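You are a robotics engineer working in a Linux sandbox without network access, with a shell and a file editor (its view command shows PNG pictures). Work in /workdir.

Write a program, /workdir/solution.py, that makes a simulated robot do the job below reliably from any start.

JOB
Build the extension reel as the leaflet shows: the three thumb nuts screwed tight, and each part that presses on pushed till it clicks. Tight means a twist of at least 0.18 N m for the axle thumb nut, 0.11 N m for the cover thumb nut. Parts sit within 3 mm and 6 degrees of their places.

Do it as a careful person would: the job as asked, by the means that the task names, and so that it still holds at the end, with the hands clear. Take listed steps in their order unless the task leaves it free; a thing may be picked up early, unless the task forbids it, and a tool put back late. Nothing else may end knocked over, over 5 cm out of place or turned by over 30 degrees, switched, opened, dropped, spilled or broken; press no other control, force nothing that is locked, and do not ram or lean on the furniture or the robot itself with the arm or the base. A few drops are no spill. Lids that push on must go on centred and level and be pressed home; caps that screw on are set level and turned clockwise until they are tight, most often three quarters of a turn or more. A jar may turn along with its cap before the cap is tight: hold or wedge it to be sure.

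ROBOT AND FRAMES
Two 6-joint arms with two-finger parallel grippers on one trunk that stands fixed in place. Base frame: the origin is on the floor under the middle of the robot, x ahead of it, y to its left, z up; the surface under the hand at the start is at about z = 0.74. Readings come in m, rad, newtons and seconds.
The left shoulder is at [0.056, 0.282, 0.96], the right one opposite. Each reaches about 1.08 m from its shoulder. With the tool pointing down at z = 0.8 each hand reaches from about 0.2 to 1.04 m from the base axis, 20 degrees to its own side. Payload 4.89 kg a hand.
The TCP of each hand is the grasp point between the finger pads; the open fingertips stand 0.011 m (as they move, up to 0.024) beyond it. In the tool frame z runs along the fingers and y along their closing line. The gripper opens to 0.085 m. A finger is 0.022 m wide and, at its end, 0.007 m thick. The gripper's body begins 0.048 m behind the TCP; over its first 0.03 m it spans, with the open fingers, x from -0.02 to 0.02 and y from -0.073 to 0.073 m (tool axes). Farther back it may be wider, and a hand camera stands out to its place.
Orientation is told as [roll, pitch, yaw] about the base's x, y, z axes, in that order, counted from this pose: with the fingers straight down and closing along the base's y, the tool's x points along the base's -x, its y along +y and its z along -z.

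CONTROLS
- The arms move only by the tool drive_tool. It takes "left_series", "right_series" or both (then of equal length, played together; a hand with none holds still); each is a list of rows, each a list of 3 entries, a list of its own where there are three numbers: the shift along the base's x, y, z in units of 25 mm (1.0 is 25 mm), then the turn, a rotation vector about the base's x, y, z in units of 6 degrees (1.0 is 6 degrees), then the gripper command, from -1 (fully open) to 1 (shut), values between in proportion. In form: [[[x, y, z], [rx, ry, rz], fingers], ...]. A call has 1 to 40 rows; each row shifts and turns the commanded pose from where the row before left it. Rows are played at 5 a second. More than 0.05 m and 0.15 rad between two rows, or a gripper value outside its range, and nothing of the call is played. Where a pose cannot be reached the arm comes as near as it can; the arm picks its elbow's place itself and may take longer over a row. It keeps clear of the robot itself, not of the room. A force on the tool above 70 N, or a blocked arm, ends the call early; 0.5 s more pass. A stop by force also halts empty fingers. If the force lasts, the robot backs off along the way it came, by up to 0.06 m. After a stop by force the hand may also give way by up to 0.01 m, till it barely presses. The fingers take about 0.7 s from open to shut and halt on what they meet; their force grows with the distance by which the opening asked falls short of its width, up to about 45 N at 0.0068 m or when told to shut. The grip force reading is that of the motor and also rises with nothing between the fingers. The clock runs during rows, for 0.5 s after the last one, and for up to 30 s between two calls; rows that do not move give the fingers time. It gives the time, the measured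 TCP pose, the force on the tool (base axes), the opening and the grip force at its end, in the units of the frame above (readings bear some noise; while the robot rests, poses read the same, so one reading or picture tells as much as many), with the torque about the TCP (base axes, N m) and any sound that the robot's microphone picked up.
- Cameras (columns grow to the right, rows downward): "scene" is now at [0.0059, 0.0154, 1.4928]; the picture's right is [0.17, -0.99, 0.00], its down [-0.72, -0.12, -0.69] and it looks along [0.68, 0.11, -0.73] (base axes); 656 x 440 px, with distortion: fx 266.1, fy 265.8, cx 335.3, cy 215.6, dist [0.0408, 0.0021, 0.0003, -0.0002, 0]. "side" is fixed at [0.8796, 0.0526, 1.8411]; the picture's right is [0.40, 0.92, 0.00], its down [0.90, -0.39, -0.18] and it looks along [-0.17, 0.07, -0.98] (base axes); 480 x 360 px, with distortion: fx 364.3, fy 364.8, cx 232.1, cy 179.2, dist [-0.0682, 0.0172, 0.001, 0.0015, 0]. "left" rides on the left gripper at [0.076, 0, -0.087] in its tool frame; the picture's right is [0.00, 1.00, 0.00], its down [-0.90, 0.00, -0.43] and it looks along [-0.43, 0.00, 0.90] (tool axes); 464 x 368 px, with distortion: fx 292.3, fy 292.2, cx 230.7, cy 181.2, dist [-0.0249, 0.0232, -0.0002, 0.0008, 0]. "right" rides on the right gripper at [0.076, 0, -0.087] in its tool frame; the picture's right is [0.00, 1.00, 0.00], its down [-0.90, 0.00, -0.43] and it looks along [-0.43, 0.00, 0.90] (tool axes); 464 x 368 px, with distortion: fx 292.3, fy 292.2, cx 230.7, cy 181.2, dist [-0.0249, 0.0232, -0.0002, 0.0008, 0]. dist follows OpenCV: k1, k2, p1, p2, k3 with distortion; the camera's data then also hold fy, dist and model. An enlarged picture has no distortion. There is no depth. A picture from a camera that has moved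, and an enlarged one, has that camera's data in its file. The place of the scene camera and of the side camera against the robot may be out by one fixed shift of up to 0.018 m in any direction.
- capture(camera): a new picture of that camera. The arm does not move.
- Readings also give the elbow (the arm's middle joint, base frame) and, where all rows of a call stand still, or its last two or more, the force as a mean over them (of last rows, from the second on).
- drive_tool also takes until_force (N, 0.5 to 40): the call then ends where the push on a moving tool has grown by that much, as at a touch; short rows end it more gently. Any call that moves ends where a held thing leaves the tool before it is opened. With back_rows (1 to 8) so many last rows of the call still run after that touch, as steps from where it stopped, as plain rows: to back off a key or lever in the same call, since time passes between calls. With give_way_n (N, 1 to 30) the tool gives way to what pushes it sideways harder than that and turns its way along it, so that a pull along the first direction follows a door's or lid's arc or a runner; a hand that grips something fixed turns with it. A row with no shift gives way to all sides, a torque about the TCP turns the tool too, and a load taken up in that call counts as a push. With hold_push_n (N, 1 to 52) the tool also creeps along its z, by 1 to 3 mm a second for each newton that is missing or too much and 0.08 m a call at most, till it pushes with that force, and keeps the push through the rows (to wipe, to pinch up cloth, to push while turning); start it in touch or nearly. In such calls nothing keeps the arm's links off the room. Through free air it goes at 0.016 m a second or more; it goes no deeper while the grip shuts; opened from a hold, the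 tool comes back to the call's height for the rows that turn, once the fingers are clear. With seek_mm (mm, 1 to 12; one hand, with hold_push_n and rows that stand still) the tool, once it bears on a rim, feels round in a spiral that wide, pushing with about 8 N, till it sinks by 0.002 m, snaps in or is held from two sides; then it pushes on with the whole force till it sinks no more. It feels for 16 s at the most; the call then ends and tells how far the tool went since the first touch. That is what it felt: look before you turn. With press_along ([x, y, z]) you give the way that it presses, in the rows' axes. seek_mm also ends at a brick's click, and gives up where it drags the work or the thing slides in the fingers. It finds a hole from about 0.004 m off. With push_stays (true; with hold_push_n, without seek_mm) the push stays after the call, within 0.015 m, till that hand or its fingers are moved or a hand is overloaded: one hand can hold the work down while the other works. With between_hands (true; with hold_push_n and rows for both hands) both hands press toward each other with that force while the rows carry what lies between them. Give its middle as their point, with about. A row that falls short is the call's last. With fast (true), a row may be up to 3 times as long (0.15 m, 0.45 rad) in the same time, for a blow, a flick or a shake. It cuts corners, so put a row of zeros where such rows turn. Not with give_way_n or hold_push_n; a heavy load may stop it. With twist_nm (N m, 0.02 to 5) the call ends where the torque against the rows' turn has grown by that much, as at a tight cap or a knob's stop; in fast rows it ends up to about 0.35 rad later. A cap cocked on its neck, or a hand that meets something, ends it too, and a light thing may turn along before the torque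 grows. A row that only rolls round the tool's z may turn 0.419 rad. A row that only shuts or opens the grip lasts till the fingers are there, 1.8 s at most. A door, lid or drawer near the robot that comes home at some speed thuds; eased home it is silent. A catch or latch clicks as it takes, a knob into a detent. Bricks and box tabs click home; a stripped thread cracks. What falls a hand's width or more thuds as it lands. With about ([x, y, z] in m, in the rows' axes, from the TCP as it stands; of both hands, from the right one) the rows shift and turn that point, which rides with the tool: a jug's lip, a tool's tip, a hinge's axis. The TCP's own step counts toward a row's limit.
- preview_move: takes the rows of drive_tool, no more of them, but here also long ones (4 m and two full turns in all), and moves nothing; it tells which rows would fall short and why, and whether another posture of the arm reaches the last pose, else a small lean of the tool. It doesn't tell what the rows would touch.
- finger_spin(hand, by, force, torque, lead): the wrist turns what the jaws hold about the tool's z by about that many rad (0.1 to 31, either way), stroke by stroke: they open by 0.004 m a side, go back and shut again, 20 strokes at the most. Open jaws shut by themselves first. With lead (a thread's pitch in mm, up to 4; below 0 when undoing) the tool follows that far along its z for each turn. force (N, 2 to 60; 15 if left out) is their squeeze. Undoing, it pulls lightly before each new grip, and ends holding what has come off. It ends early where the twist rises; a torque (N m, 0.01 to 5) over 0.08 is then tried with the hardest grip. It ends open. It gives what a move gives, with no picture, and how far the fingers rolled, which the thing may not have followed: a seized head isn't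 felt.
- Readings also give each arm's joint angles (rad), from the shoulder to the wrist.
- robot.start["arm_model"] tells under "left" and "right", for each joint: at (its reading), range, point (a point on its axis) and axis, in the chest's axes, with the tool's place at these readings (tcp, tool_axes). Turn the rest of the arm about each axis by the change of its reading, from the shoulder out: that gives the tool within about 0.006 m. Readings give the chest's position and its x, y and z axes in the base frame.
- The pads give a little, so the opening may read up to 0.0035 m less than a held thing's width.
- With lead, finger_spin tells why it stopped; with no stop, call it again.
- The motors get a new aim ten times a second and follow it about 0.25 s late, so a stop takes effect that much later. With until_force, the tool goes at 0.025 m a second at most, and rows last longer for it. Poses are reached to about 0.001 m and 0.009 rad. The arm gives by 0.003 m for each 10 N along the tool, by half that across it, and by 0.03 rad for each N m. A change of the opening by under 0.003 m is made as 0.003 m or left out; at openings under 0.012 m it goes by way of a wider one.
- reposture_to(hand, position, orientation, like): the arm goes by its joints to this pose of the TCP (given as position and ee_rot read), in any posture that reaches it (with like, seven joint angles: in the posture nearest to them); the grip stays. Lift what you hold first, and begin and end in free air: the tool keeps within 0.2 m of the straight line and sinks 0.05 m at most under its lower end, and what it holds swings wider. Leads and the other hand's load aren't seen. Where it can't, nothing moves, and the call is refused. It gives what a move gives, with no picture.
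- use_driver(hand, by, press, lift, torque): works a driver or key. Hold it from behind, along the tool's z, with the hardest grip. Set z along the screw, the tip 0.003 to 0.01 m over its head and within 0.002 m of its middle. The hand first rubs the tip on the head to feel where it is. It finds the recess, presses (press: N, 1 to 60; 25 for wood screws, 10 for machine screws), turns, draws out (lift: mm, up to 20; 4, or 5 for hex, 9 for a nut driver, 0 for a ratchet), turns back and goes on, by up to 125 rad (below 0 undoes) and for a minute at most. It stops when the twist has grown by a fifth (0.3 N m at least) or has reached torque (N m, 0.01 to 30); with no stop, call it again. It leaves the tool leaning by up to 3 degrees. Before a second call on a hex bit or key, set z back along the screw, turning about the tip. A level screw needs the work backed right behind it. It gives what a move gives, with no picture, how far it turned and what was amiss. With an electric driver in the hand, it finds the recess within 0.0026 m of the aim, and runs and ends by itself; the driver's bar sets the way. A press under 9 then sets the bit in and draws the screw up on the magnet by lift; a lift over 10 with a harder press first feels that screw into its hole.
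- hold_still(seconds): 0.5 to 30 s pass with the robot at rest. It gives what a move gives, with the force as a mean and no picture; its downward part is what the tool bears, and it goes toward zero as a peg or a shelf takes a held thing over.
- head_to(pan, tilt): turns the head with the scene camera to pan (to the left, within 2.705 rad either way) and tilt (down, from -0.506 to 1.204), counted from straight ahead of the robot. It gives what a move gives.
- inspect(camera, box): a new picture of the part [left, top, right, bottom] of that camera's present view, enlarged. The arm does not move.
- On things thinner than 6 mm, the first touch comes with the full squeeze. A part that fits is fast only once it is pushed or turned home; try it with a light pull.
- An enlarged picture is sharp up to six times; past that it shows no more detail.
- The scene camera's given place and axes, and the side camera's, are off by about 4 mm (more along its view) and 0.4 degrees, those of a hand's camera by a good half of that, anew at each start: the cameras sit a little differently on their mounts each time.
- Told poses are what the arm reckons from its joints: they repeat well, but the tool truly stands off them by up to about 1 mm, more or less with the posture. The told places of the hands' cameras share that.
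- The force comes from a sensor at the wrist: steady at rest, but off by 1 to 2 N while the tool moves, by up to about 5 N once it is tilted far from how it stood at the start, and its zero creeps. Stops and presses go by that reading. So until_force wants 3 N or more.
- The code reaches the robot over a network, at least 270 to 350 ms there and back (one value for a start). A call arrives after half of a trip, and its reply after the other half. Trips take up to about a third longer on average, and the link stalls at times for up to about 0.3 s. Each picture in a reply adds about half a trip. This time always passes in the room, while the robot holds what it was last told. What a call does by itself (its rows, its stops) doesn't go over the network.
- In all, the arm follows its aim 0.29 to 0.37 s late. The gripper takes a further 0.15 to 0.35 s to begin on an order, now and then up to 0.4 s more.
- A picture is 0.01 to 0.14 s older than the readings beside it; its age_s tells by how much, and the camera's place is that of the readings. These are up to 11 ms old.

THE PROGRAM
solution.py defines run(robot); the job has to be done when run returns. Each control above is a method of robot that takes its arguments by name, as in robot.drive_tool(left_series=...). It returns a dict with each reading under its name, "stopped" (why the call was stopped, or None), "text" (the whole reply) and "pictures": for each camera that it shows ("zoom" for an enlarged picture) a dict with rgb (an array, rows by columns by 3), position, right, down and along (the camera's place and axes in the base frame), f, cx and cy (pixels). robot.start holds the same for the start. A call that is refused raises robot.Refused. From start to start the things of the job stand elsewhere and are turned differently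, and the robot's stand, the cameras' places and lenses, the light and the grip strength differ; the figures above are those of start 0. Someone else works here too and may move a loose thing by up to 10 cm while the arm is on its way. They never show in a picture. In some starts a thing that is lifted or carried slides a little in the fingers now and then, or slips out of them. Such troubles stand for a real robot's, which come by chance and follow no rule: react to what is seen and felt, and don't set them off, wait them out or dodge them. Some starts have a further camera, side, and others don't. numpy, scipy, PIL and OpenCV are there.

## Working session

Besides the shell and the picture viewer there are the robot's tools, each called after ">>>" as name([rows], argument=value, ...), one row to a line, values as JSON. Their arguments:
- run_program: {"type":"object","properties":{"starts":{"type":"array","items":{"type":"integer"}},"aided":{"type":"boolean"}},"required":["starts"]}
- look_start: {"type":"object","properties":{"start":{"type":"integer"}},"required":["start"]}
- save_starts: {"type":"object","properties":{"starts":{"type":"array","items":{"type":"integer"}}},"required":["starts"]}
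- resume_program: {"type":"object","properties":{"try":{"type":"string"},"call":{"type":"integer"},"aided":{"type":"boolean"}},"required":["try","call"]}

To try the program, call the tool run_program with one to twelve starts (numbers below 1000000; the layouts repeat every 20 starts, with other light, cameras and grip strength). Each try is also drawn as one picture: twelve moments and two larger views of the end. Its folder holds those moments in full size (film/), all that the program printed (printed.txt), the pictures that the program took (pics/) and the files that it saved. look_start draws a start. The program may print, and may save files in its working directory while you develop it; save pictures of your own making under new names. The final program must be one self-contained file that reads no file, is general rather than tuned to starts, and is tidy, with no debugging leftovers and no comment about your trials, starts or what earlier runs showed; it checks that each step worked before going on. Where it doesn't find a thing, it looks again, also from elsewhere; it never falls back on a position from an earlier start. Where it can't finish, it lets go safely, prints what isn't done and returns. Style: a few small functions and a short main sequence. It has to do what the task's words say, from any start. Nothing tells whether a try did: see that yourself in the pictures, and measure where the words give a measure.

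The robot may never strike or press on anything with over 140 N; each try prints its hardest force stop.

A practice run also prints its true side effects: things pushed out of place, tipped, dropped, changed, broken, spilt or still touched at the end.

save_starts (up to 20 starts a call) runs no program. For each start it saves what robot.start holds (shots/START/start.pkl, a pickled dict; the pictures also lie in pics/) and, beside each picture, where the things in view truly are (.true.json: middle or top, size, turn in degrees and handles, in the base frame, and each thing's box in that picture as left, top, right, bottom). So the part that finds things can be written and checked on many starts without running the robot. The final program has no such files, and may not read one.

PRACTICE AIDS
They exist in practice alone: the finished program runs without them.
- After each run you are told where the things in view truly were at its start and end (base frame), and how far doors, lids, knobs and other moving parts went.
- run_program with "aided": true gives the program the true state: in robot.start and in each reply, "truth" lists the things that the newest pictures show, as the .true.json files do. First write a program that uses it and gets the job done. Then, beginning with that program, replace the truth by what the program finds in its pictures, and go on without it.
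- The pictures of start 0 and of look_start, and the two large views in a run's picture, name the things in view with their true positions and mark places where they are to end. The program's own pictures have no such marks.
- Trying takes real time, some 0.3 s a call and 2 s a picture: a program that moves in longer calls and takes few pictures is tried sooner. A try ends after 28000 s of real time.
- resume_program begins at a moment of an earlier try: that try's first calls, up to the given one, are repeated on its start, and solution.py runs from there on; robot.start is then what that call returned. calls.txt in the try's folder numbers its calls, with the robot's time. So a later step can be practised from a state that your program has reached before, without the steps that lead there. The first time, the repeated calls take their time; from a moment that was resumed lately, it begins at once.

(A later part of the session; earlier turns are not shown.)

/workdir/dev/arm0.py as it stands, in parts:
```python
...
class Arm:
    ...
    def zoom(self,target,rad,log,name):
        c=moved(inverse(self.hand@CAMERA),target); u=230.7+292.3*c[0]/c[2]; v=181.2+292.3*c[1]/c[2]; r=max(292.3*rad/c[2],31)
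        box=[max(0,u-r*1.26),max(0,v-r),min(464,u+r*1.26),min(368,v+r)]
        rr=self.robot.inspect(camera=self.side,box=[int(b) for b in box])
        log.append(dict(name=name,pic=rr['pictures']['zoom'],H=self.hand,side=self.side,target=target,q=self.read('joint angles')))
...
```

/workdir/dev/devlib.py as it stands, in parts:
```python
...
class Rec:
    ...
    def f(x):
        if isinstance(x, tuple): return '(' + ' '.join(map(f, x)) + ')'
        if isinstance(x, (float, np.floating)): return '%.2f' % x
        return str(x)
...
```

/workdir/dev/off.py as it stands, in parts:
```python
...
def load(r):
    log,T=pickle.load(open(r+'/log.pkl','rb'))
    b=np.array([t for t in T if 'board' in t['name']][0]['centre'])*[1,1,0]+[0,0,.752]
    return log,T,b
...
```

```bash
cd /workdir; cat dev/p7_plan.py dev/p8_bench.py
```

```text
# ---------------------------------------------------------------- choosing a grip

SLACK = 8 * MM
LEANS = np.radians(np.arange(-168.75, 181, 11.25))


@dataclass
class Move:
    """A part's way from where it is to a target, in one grip of one arm."""
    cost: float
    arm: Arm
    width: float
    grip: np.ndarray      # the hand in the part's frame
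    start: np.ndarray     # the part's pose before
    target: np.ndarray    # and after


def grips_across(face, leans, floor):
    """Hand poses whose pads close along y on a face (corners in mm), by where their tips are, and how poor a hold each is."""
    (left, low), (right, high) = np.array(face) * MM
    points = np.mgrid[left:right:9j, :1, low:high:16j].reshape(3, -1).T
    tips = np.mgrid[-13.5:14:1.5, :1, max(floor, face[0][1] - 14):face[1][1] + 11:1.5].reshape(3, -1).T * MM
    plenty = max(1, (high - low) * max(right - left, 12 * MM) / (200 * MM ** 2))
    hands, costs = [], []
    for lean in leans:
        axes = turn(Y * lean) @ DOWN
        across, _, ahead = np.moveaxis((points - tips[:, None]) @ axes, -1, 0)
        borne = (np.abs(across) < 10 * MM) & (ahead < -MM) & (ahead > -0.036)
        hold = (borne.mean(1) * plenty).clip(0, 1) ** (0.5 if right > left else 1)
        off_middle = np.abs((across * borne).sum(1) / borne.sum(1).clip(1)) + 0.5 * np.abs(tips[:, 0])
        good = (hold > 0.35) & (off_middle < 12 * MM) & (tips[:, 2] - 11 * MM * abs(np.sin(lean)) > (floor - 0.1) * MM)
        hands += [pose(tip, axes) for tip in tips[good]]
        costs += list((3 * (1 - hold) + 80 * off_middle + 10 * (-ahead.min(1)))[good])
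    return np.array(hands), np.array(costs)


@functools.cache
def grips_on(name):
    """For each way of closing on a part's sides: the width, hand poses in the part's frame, and their costs."""
    part, ways = PARTS[name], []
    for quarter in range(max(1, 4 // part.alike)):
        breadth, width = np.roll(part.widths, quarter)
        half = np.clip(breadth / 2 - 2, 0, 9)
        if width:
            hands, costs = grips_across(((-half, part.zone[0]), (half, part.zone[1])),
                                        [0] if part.tint == ORANGE else LEANS, part.floor)
            ways.append((width * MM, pose(rotation=turn(Z * quarter * np.pi / 2)) @ hands @ pose(-Z * fingertip(width * MM)), costs))
    return ways


@functools.cache
def end_grips_on(name):
    """The same for closing on a part's foot and top."""
    part, height = PARTS[name], 2 * shape_of(name).middle[2]
    foot, aside = (15 * MM, 24 * MM) if name == "carrying handle" else (0, 0)
    half = min(filter(None, part.widths)) / 2 - 2
    hands, costs = grips_across(((-half, -half), (half, half)), [0] if part.alike == ROUND else LEANS, -99)
    hands = pose([0, aside, (height + foot) / 2], turn(X * np.pi / 2)) @ hands
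    return [(height - foot, hands @ pose(-Z * fingertip(height - foot), turn(Z * roll)), costs + 1) for roll in (0, np.pi)]


def turned_alike(name, p):
    """The poses of a part that do not differ from p; of a round part that leans, one has its y level."""
    count = PARTS[name].alike
    first = np.arctan2(p[2, 1], p[2, 0]) if count == ROUND and tilt_of(p) % 172 > 8 else 0
    return np.array([p @ pose(rotation=turn(Z * (first + 2 * np.pi * k / count))) for k in range(count)])


def hand_costs(arm, terrain, hands, width, give=0.0, steepness=1.0):
    """How awkward each of these hand poses is; infinite where the fingers would need more than give of room."""
    shape, hands = hands.shape[:-2], hands.reshape(-1, 4, 4)
    tilt = np.arccos((-hands[:, 2, 2]).clip(-1, 1))
    pads = np.vstack(gripper_boxes(width)[:2] + gripper_boxes(width + SLACK)[:2])
    gaps = np.full(len(hands), -1.0)
    some = (tilt < 1.25) & (np.abs(hands[:, 2, 1]) < 0.6)
    gaps[some] = terrain.gap(hands[some], pads, 1)
    some = gaps > 1.5 * MM - give
    gaps[some] = np.minimum(gaps[some], terrain.clearance(arm.side, hands[some], width + SLACK))
    some = gaps > 1.5 * MM - give
    raised = hands[some] + pose(0.05 * Z) - pose()
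    angles, room = posture(arm.side, raised)[0], gaps[some] / MM
    costs = np.full(len(hands), np.inf)
    costs[some] = (steepness * (tilt[some] / 0.8) ** 2 + 6 * hands[some, 2, 1] ** 2
                   + 0.15 * (4 - room).clip(0) + 0.3 * (1.5 - room).clip(0)
                   + 0.05 * angles[:, 5] ** 2 + 3 * (0.6 - angles[:, 2]).clip(0) + 2 * (np.abs(angles[:, 4] - 1.57) - 0.9).clip(0))
    return np.nan_to_num(costs, nan=np.inf, posinf=np.inf).reshape(shape)


def target_costs(arm, terrain, name, targets, grips, width, seating):
    """What it costs to bring the part to each target in each grip."""
    part, hands = PARTS[name], targets @ grips[:, None]
    if not seating:
        return hand_costs(arm, terrain, hands, width, max(0, 1.5 - part.floor) * MM, 0.7)
    costs = hand_costs(arm, terrain, hands, width, (part.entry - 3) * MM, 8)
    costs[grips[:, 2, 2] > -0.8] = np.inf
    if part.finish == "screw":
        costs[(grips[:, 2, 2] > -0.999) | (np.abs(grips[:, 0, 3]) > 0.1 * MM)] = np.inf
    return costs


def best_move(arms, terrain, name, p, targets, seating, ways):
    """The least awkward way to take the part from pose p to one of the targets, or None."""
    starts, moves = turned_alike(name, p), []
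    for arm, (width, grips, costs) in itertools.product(arms, ways):
        picking = hand_costs(arm, terrain, starts @ grips[:, None], width) + costs[:, None]
        usable = np.isfinite(picking).any(1)
        grips, picking = grips[usable], picking[usable]
        if usable.any():
            placing = target_costs(arm, terrain, name, targets, grips, width, seating)
            totals = picking.min(1) + placing.min(1)
            k = totals.argmin()
            moves.append(Move(totals[k], arm, width, grips[k], starts[picking[k].argmin()], targets[placing[k].argmin()]))
    return min((move for move in moves if np.isfinite(move.cost)), key=lambda move: move.cost, default=None)


# ---------------------------------------------------------------- finding things

class Bench:
    """The two arms, and where things were last seen."""

    def __init__(self, robot):
        self.robot = robot
        self.arms = [Arm(robot, "left"), Arm(robot, "right")]
        self.places = {}
        self.fitted = ["shell"]
        self.active = None

    def terrain(self, without=None):
        places = {name: p for name, p in self.places.items() if name != without}
        return Terrain(places, self.places["board"][2, 3] - BOARD_THICKNESS)

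    def use(self, arm):
        """Gives the work place to this arm (or to none), the other one going home."""
        if self.active not in (None, arm):
            self.active.opening = OPEN
            self.active.travel(self.terrain(), self.active.home)
        self.active = arm

    def arm_for(self, point):
        return self.arms[int(point[1] < self.places["board"][1, 3])]

    def screen(self, views, name, p):
        """Tells the views what stands between them and a part at pose p."""
        probes = moved(p, shape_of(name).points[::3])
        solids = [faces @ inverse(other) for key, other in self.places.items()
                  if key not in (name, "board", "leaflet") for faces in shape_of(key).faces]
        for view in views:
            view.screens = view.fingers + [faces for faces in solids if crosses(faces, view.camera[:3, 3], probes).any()]

    def find_shell(self):
        """Finds the shell and its board roughly, from the head."""
        station = Shape([], [oblong(300, 800, 0, (5, 0)), ring(92.8, 52.8), ring(88.6, 52.8)])
        height, width = self.robot.start["pictures"]["scene"]["rgb"].shape[:2]
        for pan in (0.0, 0.3, -0.3):
            self.robot.head_to(pan=pan, tilt=0.8)
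            box = [width // 5, height // 7, width * 4 // 5, height * 3 // 4]
            views = [View(self.robot.inspect(camera="scene", box=box)["pictures"]["zoom"])]
            tries = [guess(SHAPES["shell"], [np.eye(3)], np.array([x, y, 0.78]), views, 0.04, 0)
                     for x, y in itertools.product(np.arange(0.5, 1, 0.08), np.arange(-0.4, 0.41, 0.08))]
            fits = [refine(station, p, views, freedom((10, 10, 0.1), (0.1, 0.1, 2)), (15, 8)) for p in tries]
            shell = max(fits, key=lambda p: support(station, p, views)[1])
            note('scene', shell[:3, 3], support(station, shell, views)) # DEV
            if support(station, shell, views)[0] > 0.5:
                self.places = {"shell": shell, "board": shell, "leaflet": shell @ pose([0.17, 0.03, -BOARD_THICKNESS])}
                return
        raise Trouble("the reel's shell is not to be seen")

    def calibrate(self, arm):
        """Finds how the hand's camera sits, from looks at the shell from far and near and a touch on its axle."""
        self.use(arm)
        shape, shell, views = SHAPES["shell"], self.places["shell"], []
        for height, radius, snap in ((0.19, 0.04, 25 * MM), (0.11, 0.025, 3 * MM), (0.05, 0.02, 2 * MM)):
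            axle = moved(shell, 0.7 * AXLE_TOP)
            views += arm.survey(self.terrain(), [(axle, radius), (axle, 0.15)], height)
            for view in views:
                view.camera = view.told @ arm.mount
            shell = refine(shape, shell, views[::2], freedom((20, 20, 1), 0.02), (2, 1.2, 0.7), snap, calibrate=True)
            arm.mount = inverse(views[0].told) @ views[0].camera
            note('cal', shell[:3, 3] * 1e3, support(shape, shell, views[::2]), difference(arm.mount, np.eye(4)) * 1e3) # DEV
            if support(shape, shell, views[::2])[0] < 0.5:
                raise Trouble("the axle is not to be seen")
        shell = self.touch_axle(arm, shell)
        for view in views:
            view.camera = view.told @ arm.mount
        shell = refine(shape, shell, views, freedom((5, 5, 0.02), (0.02, 0.02, 2)), (2, 1.4, 1, 0.7, 0.5, 0.3, 0.3), calibrate=True)
        arm.mount = inverse(views[0].told) @ views[0].camera
        note('calibrated', arm.side, shell[:3, 3] * 1e3, np.degrees(yaw_of(shell)), support(shape, shell, views), difference(arm.mount, np.eye(4)) * 1e3) # DEV
        self.places["shell"] = self.places["board"] = shell

    def touch_axle(self, arm, shell):
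        """The shell's pose at the height at which a fingertip feels its axle."""
        arm.opening = 0.0
        stances = [pose(moved(shell, AXLE_TOP) + fingertip(0) * Z, turn(Z * yaw) @ DOWN) @ pose(3.5 * MM * Y) for yaw in (0, 1, -1)]
        stance = next((p for p in stances if np.isfinite(posture(arm.side, shifted(p, 0.03 * Z))[0]).all()), None)
        if stance is not None:
            arm.travel(self.terrain(), shifted(stance, 0.03 * Z))
            arm.shift(-0.022 * Z)
            if arm.feel(-0.016 * Z, 3, 1.2 * MM):
                note('touch', (arm.hand[2, 3] - stance[2, 3]) * 1e3, arm.read('contact_force')) # DEV
                shell = shifted(shell, (arm.hand[2, 3] - stance[2, 3]) * Z)
            arm.shift(0.04 * Z)
        return shell

    def overview(self, arm, offset=0.0):
        """Wide pictures of the arm's half of the table."""
        self.use(arm)
        terrain, side = self.terrain(), MIRROR[arm.side][1, 1]
        return [arm.look_down(terrain, moved(self.places["board"], [x + offset, (y - offset) * side, 0]))
                for x, y in ((-0.1, 0.16), (0.1, 0.16), (0.1, 0.44), (-0.1, 0.44))]

    def find_room(self, views):
        """Finds the edges of the board, and the leaflet."""
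        level, reaches = freedom((10, 10, 0.02), (0.02, 0.02, 2)), (10, 5, 3, 2)
        self.places["board"] = refine(SHAPES["board"], self.places["board"], views, level, reaches)
        shape, leaflet = SHAPES["leaflet"], self.places["leaflet"]
        for across in (0.08, 0.015):
            yaws = [turn(Z * yaw) for yaw in np.radians(np.arange(-6, 7, 1.5))]
            leaflet = guess(shape, yaws, moved(leaflet, shape.middle), views, across, 0)
        leaflet = refine(shape, leaflet, views, level, reaches)
        if support(shape, leaflet, views)[0] > 0.5:
            self.places["leaflet"] = leaflet

    def identify(self, spot, names):
        """Looks closely at a spot and notes which of these parts lies there, if any."""
        arm, radius = self.arm_for(spot), shape_of(names[0]).radius
        self.use(arm)
        spot, across = spot + min(radius / 2, 0.02) * Z, 0.01 + 0.4 * radius
        views = arm.survey(self.terrain(), [(spot, max(radius + across, 0.04))], 0.07 + 0.7 * radius)
        for name in names:
            self.screen(views, name, pose(spot - shape_of(name).middle))
            p = recognise(name, views, spot, across)
            note('identify', name, spot, 'tilt', tilt_of(p), support(shape_of(name), p, views)) # DEV
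            if support(shape_of(name), p, views)[0] > 0.56:
                self.places[name] = p
                return

    def find_parts(self, views):
        """Looks for the parts whose places are not known, the big and clear ones first."""
        chart = Chart(self.places, self.terrain(), views)
        for name in sorted(PARTS, key=lambda name: (PARTS[name].tint == GREY, -shape_of(name).radius)):
            spots = itertools.islice(chart.spots(name, self.places), 5)
            while name not in self.places and (spot := next(spots, None)) is not None:
                self.identify(spot, [name, *[other for other in kin_of(name) if other != name and other not in self.places]])

    def search(self, name):
        """Looks for a part all over, and again from elsewhere."""
        for offset in (0.0, 0.05, -0.05):
            for arm in sorted(self.arms, key=lambda arm: arm is not self.active):
                if name not in self.places:
                    self.find_parts(self.overview(arm, offset))
        if name not in self.places:
            raise Trouble(f"the {name} is not to be found")

    def measure(self, arm, name):
        """Takes a close look at a part where it was last seen, and at what it goes onto if that is near."""
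        self.use(arm)
        shape, p, base = shape_of(name), self.places[name], PARTS[name].base
        middle = moved(p, shape.middle)
        near = np.linalg.norm(difference(p, self.seat(name))[:2]) < 0.02
        sights = [(middle, shape.radius + 0.012), (middle, max(0.07, shape.radius))][:1 + near]
        views = arm.survey(self.terrain(), sights, 0.045 + 0.8 * shape.radius)
        if near:
            self.follow(base, views, name)
        views = views[::len(sights)]
        self.screen(views, name, p)
        p = pin_down(name, refine(shape, p, views, freedom(3, 3), (1.5,), 4 * MM), views)
        if support(shape, p, views)[0] < 0.6:
            p = max(p, recognise(name, views, middle, 0.012 + 0.2 * shape.radius), key=lambda p: support(shape, p, views)[1])
        note('measure', name, arm.side, difference(p, self.places[name])[:3] * 1e3, 'tilt', tilt_of(p), support(shape, p, views)) # DEV
        snap(views[0], [(shape, p)], name) # DEV
        self.places[name] = p
        if support(shape, p, views)[0] < 0.45:
            del self.places[name]
            raise Trouble(f"the {name} is not where it was")

    def seat(self, name):
        return self.places[PARTS[name].base] @ pose(np.array(PARTS[name].seat) * MM)

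    def carry_along(self, names, name, p):
        """Notes that a fitted part is at pose p, and these others with it."""
        change = p @ inverse(self.places[name])
        self.places.update({other: change @ self.places[other] for other in names})

    def follow(self, name, views, rider=None):
        """Notes how the reel has shifted, by a fitted part that the pictures show; tells whether they do."""
        shape, p, level = shape_of(name), self.places[name], freedom((3, 3, 1), (0.01, 0.01, 1.5))
        self.screen(views, name, p)
        p = refine(shape, refine(shape, p, views, level, (1.5,), 3 * MM), views, level)
        note('follow', name, difference(p, self.places[name])[:3] * 1e3, np.degrees(difference(p, self.places[name])[5]), support(shape, p, views)) # DEV
        snap(views[0], [(shape, p)], name) # DEV
        if support(shape, p, views)[0] > 0.5:
            self.carry_along(self.fitted, name, p)
        return support(shape, p, views)[0] > 0.5

    def find_reel(self, arm):
        """Finds from high above how the shell stands, and how the drum is turned in it."""
        self.use(arm)
        views = arm.survey(self.terrain(), [(moved(self.places["shell"], [0.06, 0, 0.03]), 1.0)], 0.17)
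        rotor = [name for name in self.fitted[2:] if name == "reel drum" or PARTS[name].base != "shell"]
        for name, names, across in (("shell", self.fitted, 0.12), (next(reversed([n for n in rotor if PARTS[n].tint == ORANGE]), None), rotor, 0.012)):
            if name:
                shape, p = shape_of(name), self.places[name]
                for view in views:
                    view.screens = view.fingers
                for across, step in ((across, 4), (0.012, 1)):
                    yaws = [turn(Z * yaw) @ p[:3, :3] for yaw in np.radians(np.arange(-10, 11) * step)]
                    p = guess(shape, yaws, moved(p, shape.middle), views, across, 0)
                    self.screen(views, name, p)
                p = refine(shape, p, views, freedom((3, 3, 1), (0.01, 0.01, 2)), (3, 2, 1.2, 0.7))
                note('find_reel', name, difference(p, self.places[name])[:3] * 1e3, np.degrees(difference(p, self.places[name])[5]), support(shape, p, views)) # DEV
                snap(views[0], [(shape, p)], name) # DEV
                self.carry_along(names, name, p)

    def measure_seat(self, arm, name):
        """Takes a close look at where a part is to go."""
        self.use(arm)
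        part = PARTS[name]
        marks = {"carrying handle": [(0, 45), (0, -45)], "drum cover": STUDS}.get(name, [(0, 0)])
        for _ in range(2):
            sights = [(moved(self.seat(name), np.array([*mark, part.entry]) * MM), 0.035 if part.alike == 1 else 0.022) for mark in marks]
            if self.follow(part.base, arm.survey(self.terrain(), sights, 0.02 + 0.035 * len(marks))):
                return
            self.find_reel(arm)
        raise Trouble(f"the place for the {name} is not to be seen")
```

```bash
cd /workdir; cat dev/p9_work.py; cat dev/devlib.py dev/exp5.py dev/build.py dev/n.sh
```

```text
# ---------------------------------------------------------------- carrying

HANDLE = "carrying handle"
MEETING = pose([0.56, 0, 0.95], turn(Y * 0.7))


def free_spots(bench, name, near):
    """A few places on the board with room for the part, near a point and in easy reach of an arm that can fit it."""
    board, terrain, seats = bench.places["board"], bench.terrain(name), turned_alike(name, bench.seat(name))
    arms = [arm for arm in bench.arms if any(np.isfinite(target_costs(arm, terrain, name, seats, grips, width, True)).any()
                                             for width, grips, _ in grips_on(name))]
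    points = moved(board, np.mgrid[-0.115:0.116:0.023, -0.36:0.361:0.02, :1].reshape(3, -1).T)
    crowded = [terrain.height(points, round((shape_of(name).radius + room) / CELL)) > board[2, 3] + 3 * MM for room in (0.01, 0.03, 0.05)]
    hands = np.array([pose(point + 0.08 * Z, DOWN) for point in points])
    reached = np.any([posture(arm.side, hands)[0][:, 2] > 0.65 for arm in arms or bench.arms], axis=0)
    costs = np.tensordot([9, 0.6, 0.2], crowded, 1) + 2 * ~reached + np.linalg.norm(points - near, axis=1)
    spots = []
    for _ in range(3):
        spots.append(points[costs.argmin()])
        costs += 1.0 * (np.linalg.norm(points - spots[-1], axis=1) < 0.08)
    return spots


def resting_on(name, spot, rotation):
    """The pose in which a part, so turned, rests with its middle over the spot."""
    shape = shape_of(name)
    return pose(spot - rotation @ shape.middle * [1, 1, 0] - Z * (shape.points @ rotation[2]).min(), rotation)


def standing_on(name, spots):
    return np.array([resting_on(name, spot, turn(Z * yaw)) for spot in spots for yaw in np.radians(np.arange(0, 360, 22.5))])


def giving_move(arm, terrain, p):
    """The grip on the lying handle from which the other hand can take it upright."""
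    side, moves = MIRROR[arm.side][1, 1], []
    for width, grips, costs in end_grips_on(HANDLE):
        for flip in turned_alike(HANDLE, pose()):
            turned = flip @ grips
            suits = (turned[:, 1, 3] * side > 0) & (turned[:, 1, 0] * side > 0.5) & (turned[:, 0, 2] > 0.9) & (turned[:, 1, 2] * side < 0.01)
            for start in turned_alike(HANDLE, p):
                totals = hand_costs(arm, terrain, start @ turned[suits], width) + costs[suits] + 2 * turned[suits, 1, 2] * side
                moves += [Move(total, arm, width, grip, start, MEETING) for total, grip in zip(totals, turned[suits]) if np.isfinite(total)]
    return min(moves, key=lambda move: move.cost, default=None)


def plan(bench, name, arms):
    """The next move toward a part's seat: onto it, else upright onto the board, else laid down anew."""
    p, terrain, ways = bench.places[name], bench.terrain(name), grips_on(name)
    seats = turned_alike(name, bench.seat(name))
    if tilt_of(p) < 40 and (move := best_move(arms, terrain, name, p, seats, True, ways)):
        return move, "seat"
    if name == HANDLE and (moves := [move for arm in arms if (move := giving_move(arm, terrain, p))]):
        return min(moves, key=lambda move: move.cost), "hand over"
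    spots = free_spots(bench, name, p[:3, 3])
    if move := best_move(arms, terrain, name, p, standing_on(name, spots), False, ways):
        return move, "stand"
    lying = [turned_alike(name, resting_on(name, spots[0], turn(Z * yaw) @ FACES["broad"])) for yaw in np.radians([120, 150, 180, 210, 240])]
    if move := best_move(arms, terrain, name, p, np.vstack(lying), False, ways + end_grips_on(name)):
        return move, "lay"
    raise Trouble(f"the {name} cannot be gripped where it lies")


def close_on(bench, arm, name, p, width):
    """Shuts the fingers on a part at pose p."""
    arm.fingers(width - 8 * MM)
    note('grip', name, width * 1e3, arm.width * 1e3, arm.read('finger_force'), arm.read('contact_force')) # DEV
    if abs(arm.width - width) > 4 * MM:
        arm.fingers(width + SLACK)
        raise Trouble(f"the fingers missed the {name}")
    arm.load, arm.held = name, inverse(arm.hand) @ p
    bench.places.pop(name, None)


def take(bench, name, move):
    """Grips a part and lifts it."""
    arm, shape, hand = move.arm, shape_of(name), move.start @ move.grip
    out = unit(Z - hand[:3, 1] * hand[2, 1])
    arm.opening = move.width + SLACK
    arm.travel(bench.terrain(), shifted(hand, 0.055 * out))
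    views = [arm.look(moved(move.start, shape.middle), shape.radius + 0.01)]
    bench.screen(views, name, move.start)
    p = refine(shape, move.start, views, freedom((1, 1, 0.05), 0.01))
    note('pregrasp', difference(p, move.start)[:3] * 1e3, support(shape, p, views)) # DEV
    if support(shape, p, views)[0] < 0.35:
        raise Trouble(f"the {name} is not where it was")
    arm.shift(hand[:3, 3] + 0.035 * out - arm.hand[:3, 3])
    if arm.feel(hand[:3, 3] - arm.hand[:3, 3], 5, 5 * MM) and np.linalg.norm(hand[:3, 3] - arm.hand[:3, 3]) > 2.5 * MM:
        raise Trouble(f"the fingers met something on their way to the {name}")
    close_on(bench, arm, name, move.start, move.width)
    arm.shift(0.05 * out)


def check_hold(bench, arm, width):
    """Looks at the part in the fingers and notes how it sits there now."""
    name, shape = arm.load, shape_of(arm.load)
    if arm.width < width - 5 * MM:
        arm.load = None
        raise Trouble(f"the {name} slipped out of the fingers")
    views = [arm.look(moved(arm.hand @ arm.held, shape.middle), shape.radius + 0.008)]
    before = arm.hand @ arm.held
    sight = turn_onto(Z, unit(moved(before, shape.middle) - views[0].camera[:3, 3]))
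    p = refine(shape, before, views, freedom((1, 1, 0.1), 1, sight))
    if support(shape, p, views)[0] < 0.5 or np.linalg.norm(difference(p, before)[:3] @ arm.hand[:3, [0, 2]]) > 1 * MM:
        swings = [turn(arm.hand[:3, 1] * angle) @ before[:3, :3] for angle in np.radians(np.arange(-40, 41, 5))]
        tries = [p, guess(shape, swings, moved(before, shape.middle), views, 6 * MM, 6 * MM)]
        tries = [refine(shape, q, views, freedom((4, 1, 4), (1, 8, 2), arm.hand[:3, :3]), (2, 1.2, 0.7, 0.7, 0.4, 0.25)) for q in tries]
        p = max(tries, key=lambda q: support(shape, q, views)[1])
        note('SLID') # DEV
    d = difference(inverse(arm.hand) @ p, arm.held) # DEV
    note('hold', d[:3] * 1e3, np.degrees(d[3:]), support(shape, p, views), arm.width * 1e3) # DEV
    snap(views[0], [(shape, p)], 'hold') # DEV
    if support(shape, p, views)[0] < 0.4:
        raise Trouble(f"the {name} does not sit in the fingers as it should")
    arm.held = inverse(arm.hand) @ p


def bring_over(bench, arm, width, target):
    """Brings the part in the fingers to a pose in the air."""
    for _ in range(2):
        if not np.isfinite(posture(arm.side, target @ inverse(arm.held))[0]).all():
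            raise Trouble(f"the {arm.load} cannot be brought to its place in this grip")
        arm.travel(bench.terrain(), target @ inverse(arm.held))
        check_hold(bench, arm, width)
        if np.linalg.norm(difference(arm.hand @ arm.held, target)[:3]) < 2 * MM:
            return


def release(bench, arm):
    """Opens the fingers a little and draws them off the part."""
    hand = arm.hand
    bench.places[arm.load], arm.load = hand @ arm.held, None
    arm.fingers(arm.width + SLACK)
    arm.shift(0.05 * unit(Z - hand[:3, 1] * hand[2, 1]), 0.01)


def set_down(bench, arm, width, target):
    bring_over(bench, arm, width, shifted(target, 0.035 * Z))
    arm.move(shifted(target, 0.015 * Z) @ inverse(arm.held))
    arm.feel(-0.021 * Z, 3, 2 * MM)
    note('set down', difference(arm.hand @ arm.held, target)[:3] * 1e3) # DEV
    if (arm.hand @ arm.held)[2, 3] > target[2, 3] + 6 * MM:
        raise Trouble(f"something is in the way of the {arm.load}")
    release(bench, arm)


def insert(bench, arm, width, seat):
    """Brings the part in the fingers into its place, as far as it goes without much force."""
    name, part = arm.load, PARTS[arm.load]
    seat = min(turned_alike(name, bench.seat(name)), key=lambda p: np.linalg.norm(difference(p, seat)[3:]))

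    def height():
        note('  at', difference(arm.hand @ arm.held, seat)[:3] * 1e3, arm.read('contact_force')) # DEV
        return ((arm.hand @ arm.held)[2, 3] - seat[2, 3]) / MM

    bring_over(bench, arm, width, shifted(seat, (part.entry + 25) * MM * Z))
    ready = shifted(seat, (part.entry + 5) * MM * Z) @ inverse(arm.held)
    arm.move(ready)
    arm.settle(ready)
    arm.feel(-(part.entry + 8) * MM * Z, 4, 2 * MM)
    if height() > part.entry - 2.5:
        arm.push(12, 3, seek_mm=3)
    if height() > part.entry - 2:
        raise Trouble(f"the {name} does not go into its place")
    if part.finish == "press":
        for force in (15, 30, 45):
            arm.push(force)
            height()
    elif part.finish == "lay" and height() > 1.5:
        arm.push(20)
        height()
    release(bench, arm)


def hand_over(bench, giver, width):
    """Passes the handle to the other hand, which gets it by its sides and seats it, or else stands it up."""
    taker = bench.arms[giver is bench.arms[0]]
    side = MIRROR[taker.side][1, 1]
    (across, grips, costs), = grips_on(HANDLE)
    grips, costs = np.vstack([flip @ grips for flip in turned_alike(HANDLE, pose())]), np.tile(costs, 2)
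    suits = (grips[:, 1, 3] * side > 8 * MM) & (grips[:, 1, 0] * side > 0.5) & (grips[:, 1, 2] * side < -0.3)
    for put, targets in ((insert, turned_alike(HANDLE, bench.seat(HANDLE))),
                         (set_down, standing_on(HANDLE, free_spots(bench, HANDLE, MEETING[:3, 3])))):
        totals = target_costs(taker, bench.terrain(), HANDLE, targets, grips[suits], across, put is insert) + costs[suits, None]
        if np.isfinite(totals).any():
            break
    grip, target = np.unravel_index(totals.argmin(), totals.shape)
    bring_over(bench, giver, width, MEETING)
    p, shape = giver.hand @ giver.held, shape_of(HANDLE)
    hand = p @ grips[suits][grip]
    note('handover', totals.min(), grips[suits][grip][:3, 2:].T, inverse(giver.held)[:3, 2:].T) # DEV
    taker.opening = across + 3 * SLACK
    taker.travel(bench.terrain(), hand @ pose(-0.15 * Z))
    taker.move(hand @ pose(-0.06 * Z))
    views = [taker.look(moved(p, shape.middle), 0.07)]
    q = refine(shape, refine(shape, p, views, freedom(2, 1), (2,), 5 * MM), views, freedom(1.5, 1))
    note('taker sees', difference(q, p)[:3] * 1e3, np.degrees(difference(q, p)[3:]), support(shape, q, views)) # DEV
    snap(views[0], [(shape, q)], 'taker') # DEV
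    p = q
    if taker.feel((p @ grips[suits][grip])[:3, 3] - taker.hand[:3, 3], 6, 5 * MM):
        raise Trouble("the hands met")
    close_on(bench, taker, HANDLE, p, across)
    giver.load = None
    giver.fingers(width + 2 * SLACK)
    giver.shift(-0.1 * giver.hand[:3, 2])
    bench.use(taker)
    put(bench, taker, across, targets[target])


def bring(bench, name):
    """Takes a part one move nearer to its seat."""
    move, kind = plan(bench, name, bench.arms)
    if kind in ("seat", "hand over"):
        bench.measure_seat(move.arm if kind == "seat" else bench.arms[move.arm is bench.arms[0]], name)
    bench.measure(move.arm, name)
    move, now = plan(bench, name, [move.arm])
    note('PLAN', name, move.arm.side, kind, now, move.cost, 'lean', 180 - tilt_of(move.grip), 'pick', 180 - tilt_of(move.start @ move.grip), 'tips', moved(move.grip, [0, 0, fingertip(move.width)]) * 1e3) # DEV
    if now != kind:
        return
    take(bench, name, move)
    if kind == "hand over":
        hand_over(bench, move.arm, move.width)
    else:
        (insert if kind == "seat" else set_down)(bench, move.arm, move.width, move.target)


# ---------------------------------------------------------------- making fast

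def standing(bench, name):
    """How far a part stands beside and above its seat (mm) and how much it is turned against it (degrees)."""
    seat, p = bench.seat(name), bench.places[name]
    p = bench.places[name] = min(turned_alike(name, p), key=lambda p: np.linalg.norm(difference(p, seat)[3:]))
    off = difference(p, seat)
    note('standing', name, off[:3] * 1e3, np.degrees(off[3:])) # DEV
    return np.linalg.norm(off[:2]) / MM, off[2] / MM, np.degrees(np.linalg.norm(off[3:5 if PARTS[name].alike == ROUND else 6]))


def screw_tight(bench, arm, name):
    """Runs a nut down its thread, then tightens it while pressing the reel onto the board."""
    part, p = PARTS[name], bench.places[name]
    width = part.widths[1] * MM
    stances = np.array([pose(p[:3, 3] + (part.zone[0] * MM + fingertip(width)) * Z, turn(Z * yaw) @ DOWN) for yaw in np.arange(0, 6.28, 0.2)])
    stance = stances[np.nanargmin(np.abs(posture(arm.side, stances)[0][:, 5] - 2.0))]
    arm.opening = width + SLACK
    arm.travel(bench.terrain(), shifted(stance, 0.04 * Z))
    arm.settle(shifted(stance, 0.04 * Z))
    arm.feel(-0.04 * Z, 5, 5 * MM)
    for _ in range(8):
        arm.reading = bench.robot.finger_spin(hand=arm.side, by=31, force=15, torque=0.07, lead=part.pitch)
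        note('spun', difference(arm.hand, stance)[:3] * 1e3, arm.width * 1e3) # DEV
        if "twist" in arm.reading["text"]:
            break
    arm.opening = arm.width
    arm.play([np.r_[0, 0, 0, 0, 0, 0.4]] * int(max(0, (1.5 - posture(arm.side, arm.hand)[0][0, 5]) / 0.4)) + [REST])
    arm.fingers(0)
    arm.push(8, 3)
    zero = arm.read("wrist_torque")[2]
    for _ in range(12):
        arm.play([np.r_[0, 0, 0, 0, 0, -0.02]] * 2, hold_push_n=8)
        note('  twist', np.degrees(yaw_of(arm.hand @ DOWN)), arm.read("wrist_torque")[2] - zero, arm.hand[2, 3] * 1e3) # DEV
        if arm.read("wrist_torque")[2] - zero > 4 * part.twist:
            break
    arm.fingers(width + SLACK)
    arm.shift(0.05 * Z)
    bench.places[name] = pose([*p[:2, 3], bench.seat(name)[2, 3]], p[:3, :3])
    bench.find_reel(arm)


def build(bench, name):
    part = PARTS[name]
    for _ in range(3):
        bring(bench, name)
        bench.measure(bench.active, name)
        aside, above, turned = standing(bench, name)
        if aside < 3 and turned < 6:
            break
    keep(bench, name + ' in')  # DEV
    if part.finish == "screw":
        screw_tight(bench, bench.active, name)
        bench.measure(bench.active, name)
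        standing(bench, name)
    bench.fitted.append(name)
    keep(bench, name)  # DEV


import pickle, time, re
np.set_printoptions(precision=2, suppress=True, linewidth=250)
LOG = open('notes.txt', 'w')
class Rec:
    """dev: counts calls, keeps truth and zoom pictures"""
    def __init__(s, robot): s._r = robot; s.start = robot.start; s.n = 0; s.t = 0; s.log = []; s.truth = robot.start.get('truth'); Rec.me = s; s.fix()
    def fix(s):
        if STATE:
            s.n = STATE_N
            s.start = dict(s.start, pictures={c: s.capture(camera=c)['pictures'][c] for c in ('left', 'right', 'scene')})
    def __getattr__(s, n):
        f = getattr(s._r, n)
        if not callable(f) or n == 'Refused': return f
        def g(**k):
            s.n += 1
            r = f(**k); s.t = r.get('time_s', s.t); s.last = r
            if n == 'inspect': s.truth = r.get('truth')
            elif r.get('stopped') or n not in ('drive_tool', 'capture') or 'hold_push_n' in k or re.search('sound|heard|click|thud|crack', r['text']):
                LOG.write('   [%d %s] %s\n' % (s.n, n, ' | '.join(l for l in r['text'].split('\n') if not re.match(r'(left|right)_|chest|head|time_s', l)))); LOG.flush()
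            return r
        return g
def note(*a):
    def f(x):
        if isinstance(x, tuple): return '(' + ' '.join(map(f, x)) + ')'
        if isinstance(x, (float, np.floating)): return '%.2f' % x
        return str(x)
    LOG.write('%d %.0fs ' % (Rec.me.n, Rec.me.t) + ' '.join(map(f, a)) + '\n'); LOG.flush()
def keep(bench, tag):
    pickle.dump((bench.places, [(a.mount, a.skew, a.opening) for a in bench.arms], bench.active and bench.active.side, bench.fitted), open('state_%d.pkl' % Rec.me.n, 'wb')); note('KEPT', tag)
def restore(bench, blob):
    import base64
    bench.places, arms, side, bench.fitted = pickle.loads(base64.b64decode(blob))
    for a, (a.mount, a.skew, a.opening) in zip(bench.arms, arms):
        if a.side == side: bench.active = a
SHOTS = []
def snap(view, items, tag=''):
    im = np.clip(view.image * 1.3, 0, 255).astype(np.uint8)
    for sh, p in items:
        for x, y in view.outline(sh, p, 6)[1]: im[int(round(y)), int(round(x))] = (255, 255, 0)
    cv2.putText(im, '%d %s' % (Rec.me.n, tag), (4, 14), 0, 0.45, (0, 255, 0))
    cv2.imwrite('s_%04d_%03d.jpg' % (Rec.me.n, len(SHOTS)), im[:, :, ::-1]); SHOTS.append(0)

def run(robot):
    robot = Rec(robot); bench = Bench(robot); t0 = time.time()
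    if STATE: restore(bench, STATE)
    else:
        for arm in bench.arms: arm.move(arm.home)
        bench.find_shell(); views = []
        for arm in bench.arms:
            bench.calibrate(arm); views += bench.overview(arm)
        bench.find_room(views); bench.find_parts(views); keep(bench, 'found')
    for name in PARTS:
        if name not in bench.fitted:
            if name not in bench.places: bench.search(name)
            build(bench, name); note('real', time.time() - t0)
    bench.use(None)
import sys,glob,re,base64
# build.py final | build.py MAIN [state.pkl]
src=''.join(open(f).read() for f in sorted(glob.glob('/workdir/dev/p[1-9]_*.py')))
if sys.argv[1]=='final': src=''.join(l for l in src.splitlines(True) if '# DEV' not in l)
else:
    src+=open('/workdir/dev/devlib.py').read()
    src+='\nSTATE=%r\n'%(base64.b64encode(open(sys.argv[2],'rb').read()) if len(sys.argv)>2 else None)
    src+='STATE_N=%s\n'%(re.findall(r'state_(\d+)',sys.argv[2])[0] if len(sys.argv)>2 else 0)
    if sys.argv[1]!='dev': src+=''.join(open('/workdir/dev/'+m+'.py').read() for m in sys.argv[1].split('+'))
open('/workdir/solution.py','w').write(src); compile(src,'solution.py','exec'); print(len(src.splitlines()),'lines')
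#!/bin/bash
cat /workdir/runs/$1*/notes.txt | sed 's/[a-z]* joints allow a turn[^]]*\]//; s/; the commanded pose now lies.*//; s/: the force on the tool changed by as much as was asked/ FORCE/' | grep -v '^ *\[[0-9]* drive_tool\] *$' | cut -c1-${2:-260}
```

```bash
cd /workdir; ls runs; ls runs/014_start22; dev/n.sh 014_start22 200 | tail -90
```

```text
002_start0
003_start0
004_start0
005_start12
006_start20
006_start26
007_start22
007_start23
007_start24
007_start28
007_start30
007_start35
007_start37
007_start39
008_start22
009_start22
010_start22
011_start22
012_start22
013_start22
014_start20
014_start22
014_start23
014_start24
calls.txt
film
film.png
notes.txt
pics
printed.txt
s_0128_000.jpg
s_0132_001.jpg
s_0140_002.jpg
s_0155_003.jpg
s_0155_004.jpg
s_0159_005.jpg
s_0163_006.jpg
s_0171_007.jpg
s_0186_008.jpg
s_0186_009.jpg
s_0190_010.jpg
s_0194_011.jpg
s_0202_012.jpg
s_0216_013.jpg
s_0216_014.jpg
s_0220_015.jpg
s_0224_016.jpg
s_0232_017.jpg
s_0244_018.jpg
s_0244_019.jpg
solution.py
state_124.pkl
state_155.pkl
state_186.pkl
state_216.pkl
state_244.pkl
124 276s identify lead guide [0.88 0.29 0.75] tilt 90.01 (0.80 273.88)
124 276s KEPT found
128 290s follow shell [ 1.82 -1.09  0.04] 0.15 (0.69 471.88)
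132 302s measure bearing bush left [ 0.22 -0.12  0.01] tilt 0.00 (0.85 566.91)
132 302s PLAN bearing bush left seat seat 0.95 lean 11.25 pick 11.25 tips [0.  0.  7.5]
134 305s pregrasp [-0.11  0.06 -0.01] (0.85 308.80)
137 311s grip bearing bush 26.00 25.90 29.7 [-0.5 -0.2  0.7]
140 318s hold [-0.01  0.43  0.02] [ 0.41  0.17 -0.02] (0.66 188.55) 25.90
141 320s settle [ 0.36 -0.4  -0.33] [-0.24 -0.19  0.31]
142 322s settle [-0.24 -0.    0.37] [-0.08  0.22 -0.3 ]
143 324s settle [-0.34  0.2  -0.13] [ 0.08 -0.02 -0.18]
144 326s settle [ 0.66  0.3  -0.43] [ 0.08 -0.02  0.33]
   [146 drive_tool]  | stopped in row 6 (left hand) FORCE
146 330s   at [-0.14  0.34 27.22] [-0.7  0.3  1.9]
   [147 drive_tool]  | the left tool went since the first touch: [0.0002, 0.0002, -0.0264] | stopped in row 3 (left hand): it sank and bears again, or is held from two sides; the commanded pose is now
147 333s   at [0.3  0.41 0.85] [0.  0.3 3.3]
147 333s   at [0.3  0.41 0.85] [0.  0.3 3.3]
155 347s follow shell [ 0.46 -0.04  0.27] 0.06 (0.61 220.92)
155 347s measure bearing bush left [ 0.59 -0.19  0.03] tilt 0.00 (0.83 521.40)
155 347s standing bearing bush [0.42 0.26 0.61] [ 0.01 -0.    0.67]
155 347s KEPT bearing bush in
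155 347s KEPT bearing bush
155 347s real 433.52
159 357s follow shell [-0.02  0.18 -0.28] 0.04 (0.69 259.41)
163 366s measure reel drum left [-0.07 -0.06  0.15] tilt 0.00 (0.73 852.75)
163 366s PLAN reel drum left seat seat 0.39 lean 0.00 pick 0.00 tips [0. 0. 7.]
165 372s pregrasp [-0.12  0.11 -0.  ] (0.63 301.64)
168 378s grip reel drum 35.00 34.30 30.3 [-0.7 -0.3  0.7]
171 383s hold [ 0.29 -0.04  0.15] [ 0.04 -0.23 -0.03] (0.67 335.15) 34.30
172 385s settle [ 0.39  0.15 -0.24] [ 0.05 -0.44 -0.3 ]
173 387s settle [ 0.09 -0.25 -0.04] [-0.01  0.14  0.16]
174 389s settle [-0.11 -0.05 -0.04] [-0.07  0.13 -0.36]
175 391s settle [-0.61  0.55 -0.14] [0.1  0.02 0.21]
   [177 drive_tool]  | stopped in row 6 (left hand) FORCE
177 394s   at [-0.01 -0.01 22.84] [-1.1 -0.5  1. ]
   [178 drive_tool]  | the left tool went since the first touch: [0.0, 0.0003, -0.0222] | stopped in row 3 (left hand): it sank and bears again, or is held from two sides; the commanded pose is now th
178 398s   at [-0.14  0.1   0.44] [-0.6 -0.2  2.3]
178 398s   at [-0.14  0.1   0.44] [-0.6 -0.2  2.3]
186 409s follow shell [ 0.06 -0.55  0.07] -0.41 (0.71 1498.67)
186 409s measure reel drum left [ 0.04 -0.23  0.3 ] tilt 0.00 (0.70 690.45)
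186 409s standing reel drum [-0.16  0.42  0.67] [ 0.01 -0.   -1.25]
186 409s KEPT reel drum in
186 409s KEPT reel drum
186 409s real 547.17
190 419s follow shell [-0.07  0.43  0.37] 0.32 (0.69 236.30)
194 430s measure axle washer left [-0.11 -0.    0.3 ] tilt 0.00 (0.94 402.36)
194 430s PLAN axle washer left seat seat 1.30 lean 0.00 pick 0.00 tips [ 0.   0.  -1.5]
196 435s pregrasp [-0.15  0.01  0.  ] (0.88 202.57)
199 442s grip axle washer 31.00 32.10 37.5 [-0.5 -0.7  1.3]
202 448s hold [0.18 0.73 0.14] [-0.    0.23 -0.01] (0.82 196.96) 32.10
203 450s settle [-0.31 -0.24  0.51] [-0.29  0.14  0.2 ]
204 452s settle [ 0.29 -0.14 -0.89] [-0.16  0.13 -0.2 ]
205 454s settle [-0.11  0.06  0.41] [ 0.29 -0.01  0.21]
206 456s settle [-0.21  0.06  0.21] [-0.2  -0.05 -0.31]
   [208 drive_tool]  | stopped in row 12 (left hand) FORCE
208 461s   at [ 0.45 -0.14  0.09] [ 0.3 -0.4  2.2]
208 461s   at [ 0.45 -0.14  0.09] [ 0.3 -0.4  2.2]
208 461s   at [ 0.45 -0.14  0.09] [ 0.3 -0.4  2.2]
216 478s follow shell [-0.03 -0.17 -0.61] -0.20 (0.74 543.23)
216 478s measure axle washer left [-0.34  0.05 -0.56] tilt 0.00 (0.90 340.11)
216 478s standing axle washer [0.15 0.07 0.15] [ 0.01 -0.    0.75]
216 478s KEPT axle washer in
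216 478s KEPT axle washer
216 478s real 666.48
220 490s follow shell [-0.12  0.23  0.33] 0.36 (0.62 109.30)
224 500s measure axle thumb nut left [ 0.14  0.06 -0.06] tilt 0.00 (0.75 307.51)
224 500s PLAN axle thumb nut left seat seat 0.33 lean 0.00 pick 0.00 tips [0. 0. 3.]
226 506s pregrasp [ 0.02 -0.13  0.  ] (0.73 163.77)
229 512s grip axle thumb nut 30.50 30.50 30.1 [-0.4 -0.3  1.6]
232 517s hold [-0.21 -0.11 -0.15] [ 0.1  -0.51  0.02] (0.60 129.90) 30.50
233 519s settle [-0.3  -0.    0.21] [ 0.09 -0.15  0.08]
234 521s settle [ 0.6  -0.1  -0.09] [ 0.09 -0.15  0.08]
235 522s settle [-0.2  -0.   -0.19] [ 0.03 -0.05 -0.03]
   [236 drive_tool]  | stopped in row 9 (left hand) FORCE
236 525s   at [0.23 0.42 7.49] [ 0.2 -0.4  2.3]
236 525s   at [0.23 0.42 7.49] [ 0.2 -0.4  2.3]
244 538s follow shell [-0.06  0.36  0.02] -0.27 (0.79 496.95)
244 538s measure axle thumb nut left [-0.42 -0.05  0.23] tilt 0.00 (0.72 295.27)
244 538s standing axle thumb nut [-0.13  0.02  7.7 ] [ 0.01 -0.   -2.47]
244 538s KEPT axle thumb nut in
245 542s settle [-0.35  0.36  0.15] [-0.01  0.07 -0.08]
246 544s settle [ 0.65 -0.54  0.15] [ 0.1   0.07 -0.08]
247 545s settle [-0.45  0.36  0.05] [ 0.17 -0.33 -0.08]
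248 547s settle [ 0.15  0.16 -0.05] [-0.3   0.29 -0.08]
   [251 finger_spin] fingers rolled: 17.279 | strokes: 6
251 615s spun [ 0.55 -0.06 -2.45] 45.10
   [252 finger_spin] fingers rolled: 15.708 | strokes: 6
252 685s spun [ 0.05  1.24 -3.85] 45.10
   [253 finger_spin] fingers rolled: 4.468 | strokes: 4 | stopped: the twist at the wrist rose to the torque asked for
253 724s spun [ 0.35  1.34 -4.75] 45.10
```

View /workdir/start0/pics/000_scene.png

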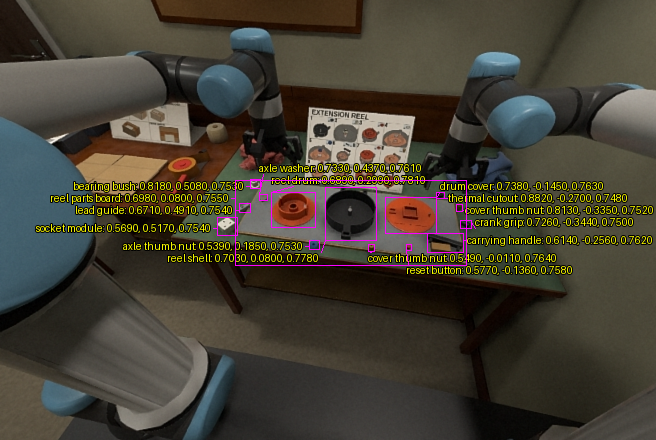

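```bash
cd /workdir; ls shots/0 shots/0/pics; python3 -c "
import json
d=json.load(open('shots/0/pics/'+[f for f in __import__('os').listdir('shots/0/pics') if f.endswith('side.true.json')][0]))
print(json.dumps(d)[:5000])"; ls pics | head -30; ls runs/002_start0/pics | head -40
```

```text
shots/0:
pics
start.pkl

shots/0/pics:
000_left.json
000_left.png
000_left.true.json
000_right.json
000_right.png
000_right.true.json
000_scene.json
000_scene.png
000_scene.true.json
000_side.json
000_side.png
000_side.true.json
{"time_s": 0.0, "things": [{"name": "bearing bush", "centre": [0.818, 0.508, 0.753], "size": [0.038, 0.036, 0.027], "yaw": -143.0, "tilt": 0, "foot_top_z": [0.74, 0.767], "box": [354, 164, 366, 176]}, {"name": "reel drum", "centre": [0.689, 0.299, 0.781], "size": [0.17, 0.166, 0.058], "yaw": 162.0, "tilt": 0, "foot_top_z": [0.752, 0.81], "box": [254, 130, 309, 184]}, {"name": "axle washer", "centre": [0.733, 0.437, 0.761], "size": [0.032, 0.03, 0.002], "yaw": -90.0, "tilt": 0, "foot_top_z": [0.76, 0.762], "box": [324, 147, 334, 157]}, {"name": "drum cover", "centre": [0.738, -0.145, 0.763], "size": [0.187, 0.187, 0.022], "yaw": -90.0, "tilt": 0, "foot_top_z": [0.752, 0.773], "box": [120, 198, 183, 262]}, {"name": "axle thumb nut", "centre": [0.539, 0.185, 0.753], "size": [0.031, 0.031, 0.014], "yaw": -112.0, "tilt": 41, "foot_top_z": [0.734, 0.772], "box": [223, 123, 233, 131]}, {"name": "lead guide", "centre": [0.671, 0.491, 0.754], "size": [0.022, 0.012, 0.04], "yaw": -147.0, "tilt": 108, "foot_top_z": [0.74, 0.768], "box": [330, 121, 341, 135]}, {"name": "cover thumb nut", "centre": [0.549, -0.011, 0.764], "size": [0.02, 0.02, 0.024], "yaw": 142.0, "tilt": 0, "foot_top_z": [0.752, 0.776], "box": [166, 150, 173, 158]}, {"name": "cover thumb nut", "centre":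 [0.813, -0.335, 0.752], "size": [0.02, 0.02, 0.024], "yaw": 70.0, "tilt": 0, "foot_top_z": [0.74, 0.764], "box": [96, 275, 105, 283]}, {"name": "thermal cutout", "centre": [0.882, -0.27, 0.748], "size": [0.02, 0.016, 0.029], "yaw": 113.0, "tilt": 90, "foot_top_z": [0.74, 0.756], "box": [123, 287, 134, 297]}, {"name": "reset button", "centre": [0.577, -0.136, 0.758], "size": [0.014, 0.014, 0.012], "yaw": -145.0, "tilt": 0, "foot_top_z": [0.752, 0.764]}, {"name": "socket module", "centre": [0.569, 0.517, 0.754], "size": [0.046, 0.046, 0.028], "yaw": -29.0, "tilt": 0, "foot_top_z": [0.74, 0.768], "box": [319, 88, 336, 106]}, {"name": "crank grip", "centre": [0.726, -0.344, 0.75], "size": [0.022, 0.022, 0.031], "yaw": -36.0, "tilt": 86, "foot_top_z": [0.735, 0.766], "box": [82, 248, 94, 256]}, {"name": "carrying handle", "centre": [0.614, -0.256, 0.762], "size": [0.114, 0.02, 0.035], "yaw": 76.0, "tilt": 90, "foot_top_z": [0.752, 0.772], "box": [82, 196, 121, 215]}, {"name": "reel shell", "centre": [0.703, 0.08, 0.778], "size": [0.187, 0.254, 0.053], "yaw": -90.0, "tilt": 0, "foot_top_z": [0.752, 0.805], "box": [182, 148, 251, 236]}, {"name": "reel parts board", "centre": [0.698, 0.08, 0.755], "size": [0.8, 0.3, 0.03], "yaw": -90.0, "tilt": 0, "foot_top_z": [0.74, 0.77], "box": [77, 97, 356, 288]}]}
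000_left.json
000_left.png
000_right.json
000_right.png
000_scene.json
000_scene.png
000_side.json
000_side.png
001_zoom.json
001_zoom.png
002_zoom.json
002_zoom.png
003_zoom.json
003_zoom.png
004_zoom.json
004_zoom.png
005_zoom.json
005_zoom.png
006_zoom.json
006_zoom.png
007_zoom.json
007_zoom.png
```

```bash
cd /workdir; python3 -c "
import cv2,glob
fs=sorted(glob.glob('pics/*zoom.png'))
print(fs)
ims=[cv2.resize(cv2.imread(f),(492,330)) for f in fs[:9]]
import numpy as np
while len(ims)%3: ims.append(ims[0]*0)
cv2.imwrite('a.png',np.vstack([np.hstack(ims[i:i+3]) for i in range(0,len(ims),3)]))"
```

```text
[]Traceback (most recent call last):
  File "<string>", line 8, in <module>
    cv2.imwrite('a.png',np.vstack([np.hstack(ims[i:i+3]) for i in range(0,len(ims),3)]))
                        ~~~~~~~~~^^^^^^^^^^^^^^^^^^^^^^^^^^^^^^^^^^^^^^^^^^^^^^^^^^^^^^
    return _nx.concatenate(arrs, 0, dtype=dtype, casting=casting)
           ~~~~~~~~~~~~~~~^^^^^^^^^^^^^^^^^^^^^^^^^^^^^^^^^^^^^^^
ValueError: need at least one array to concatenate
```

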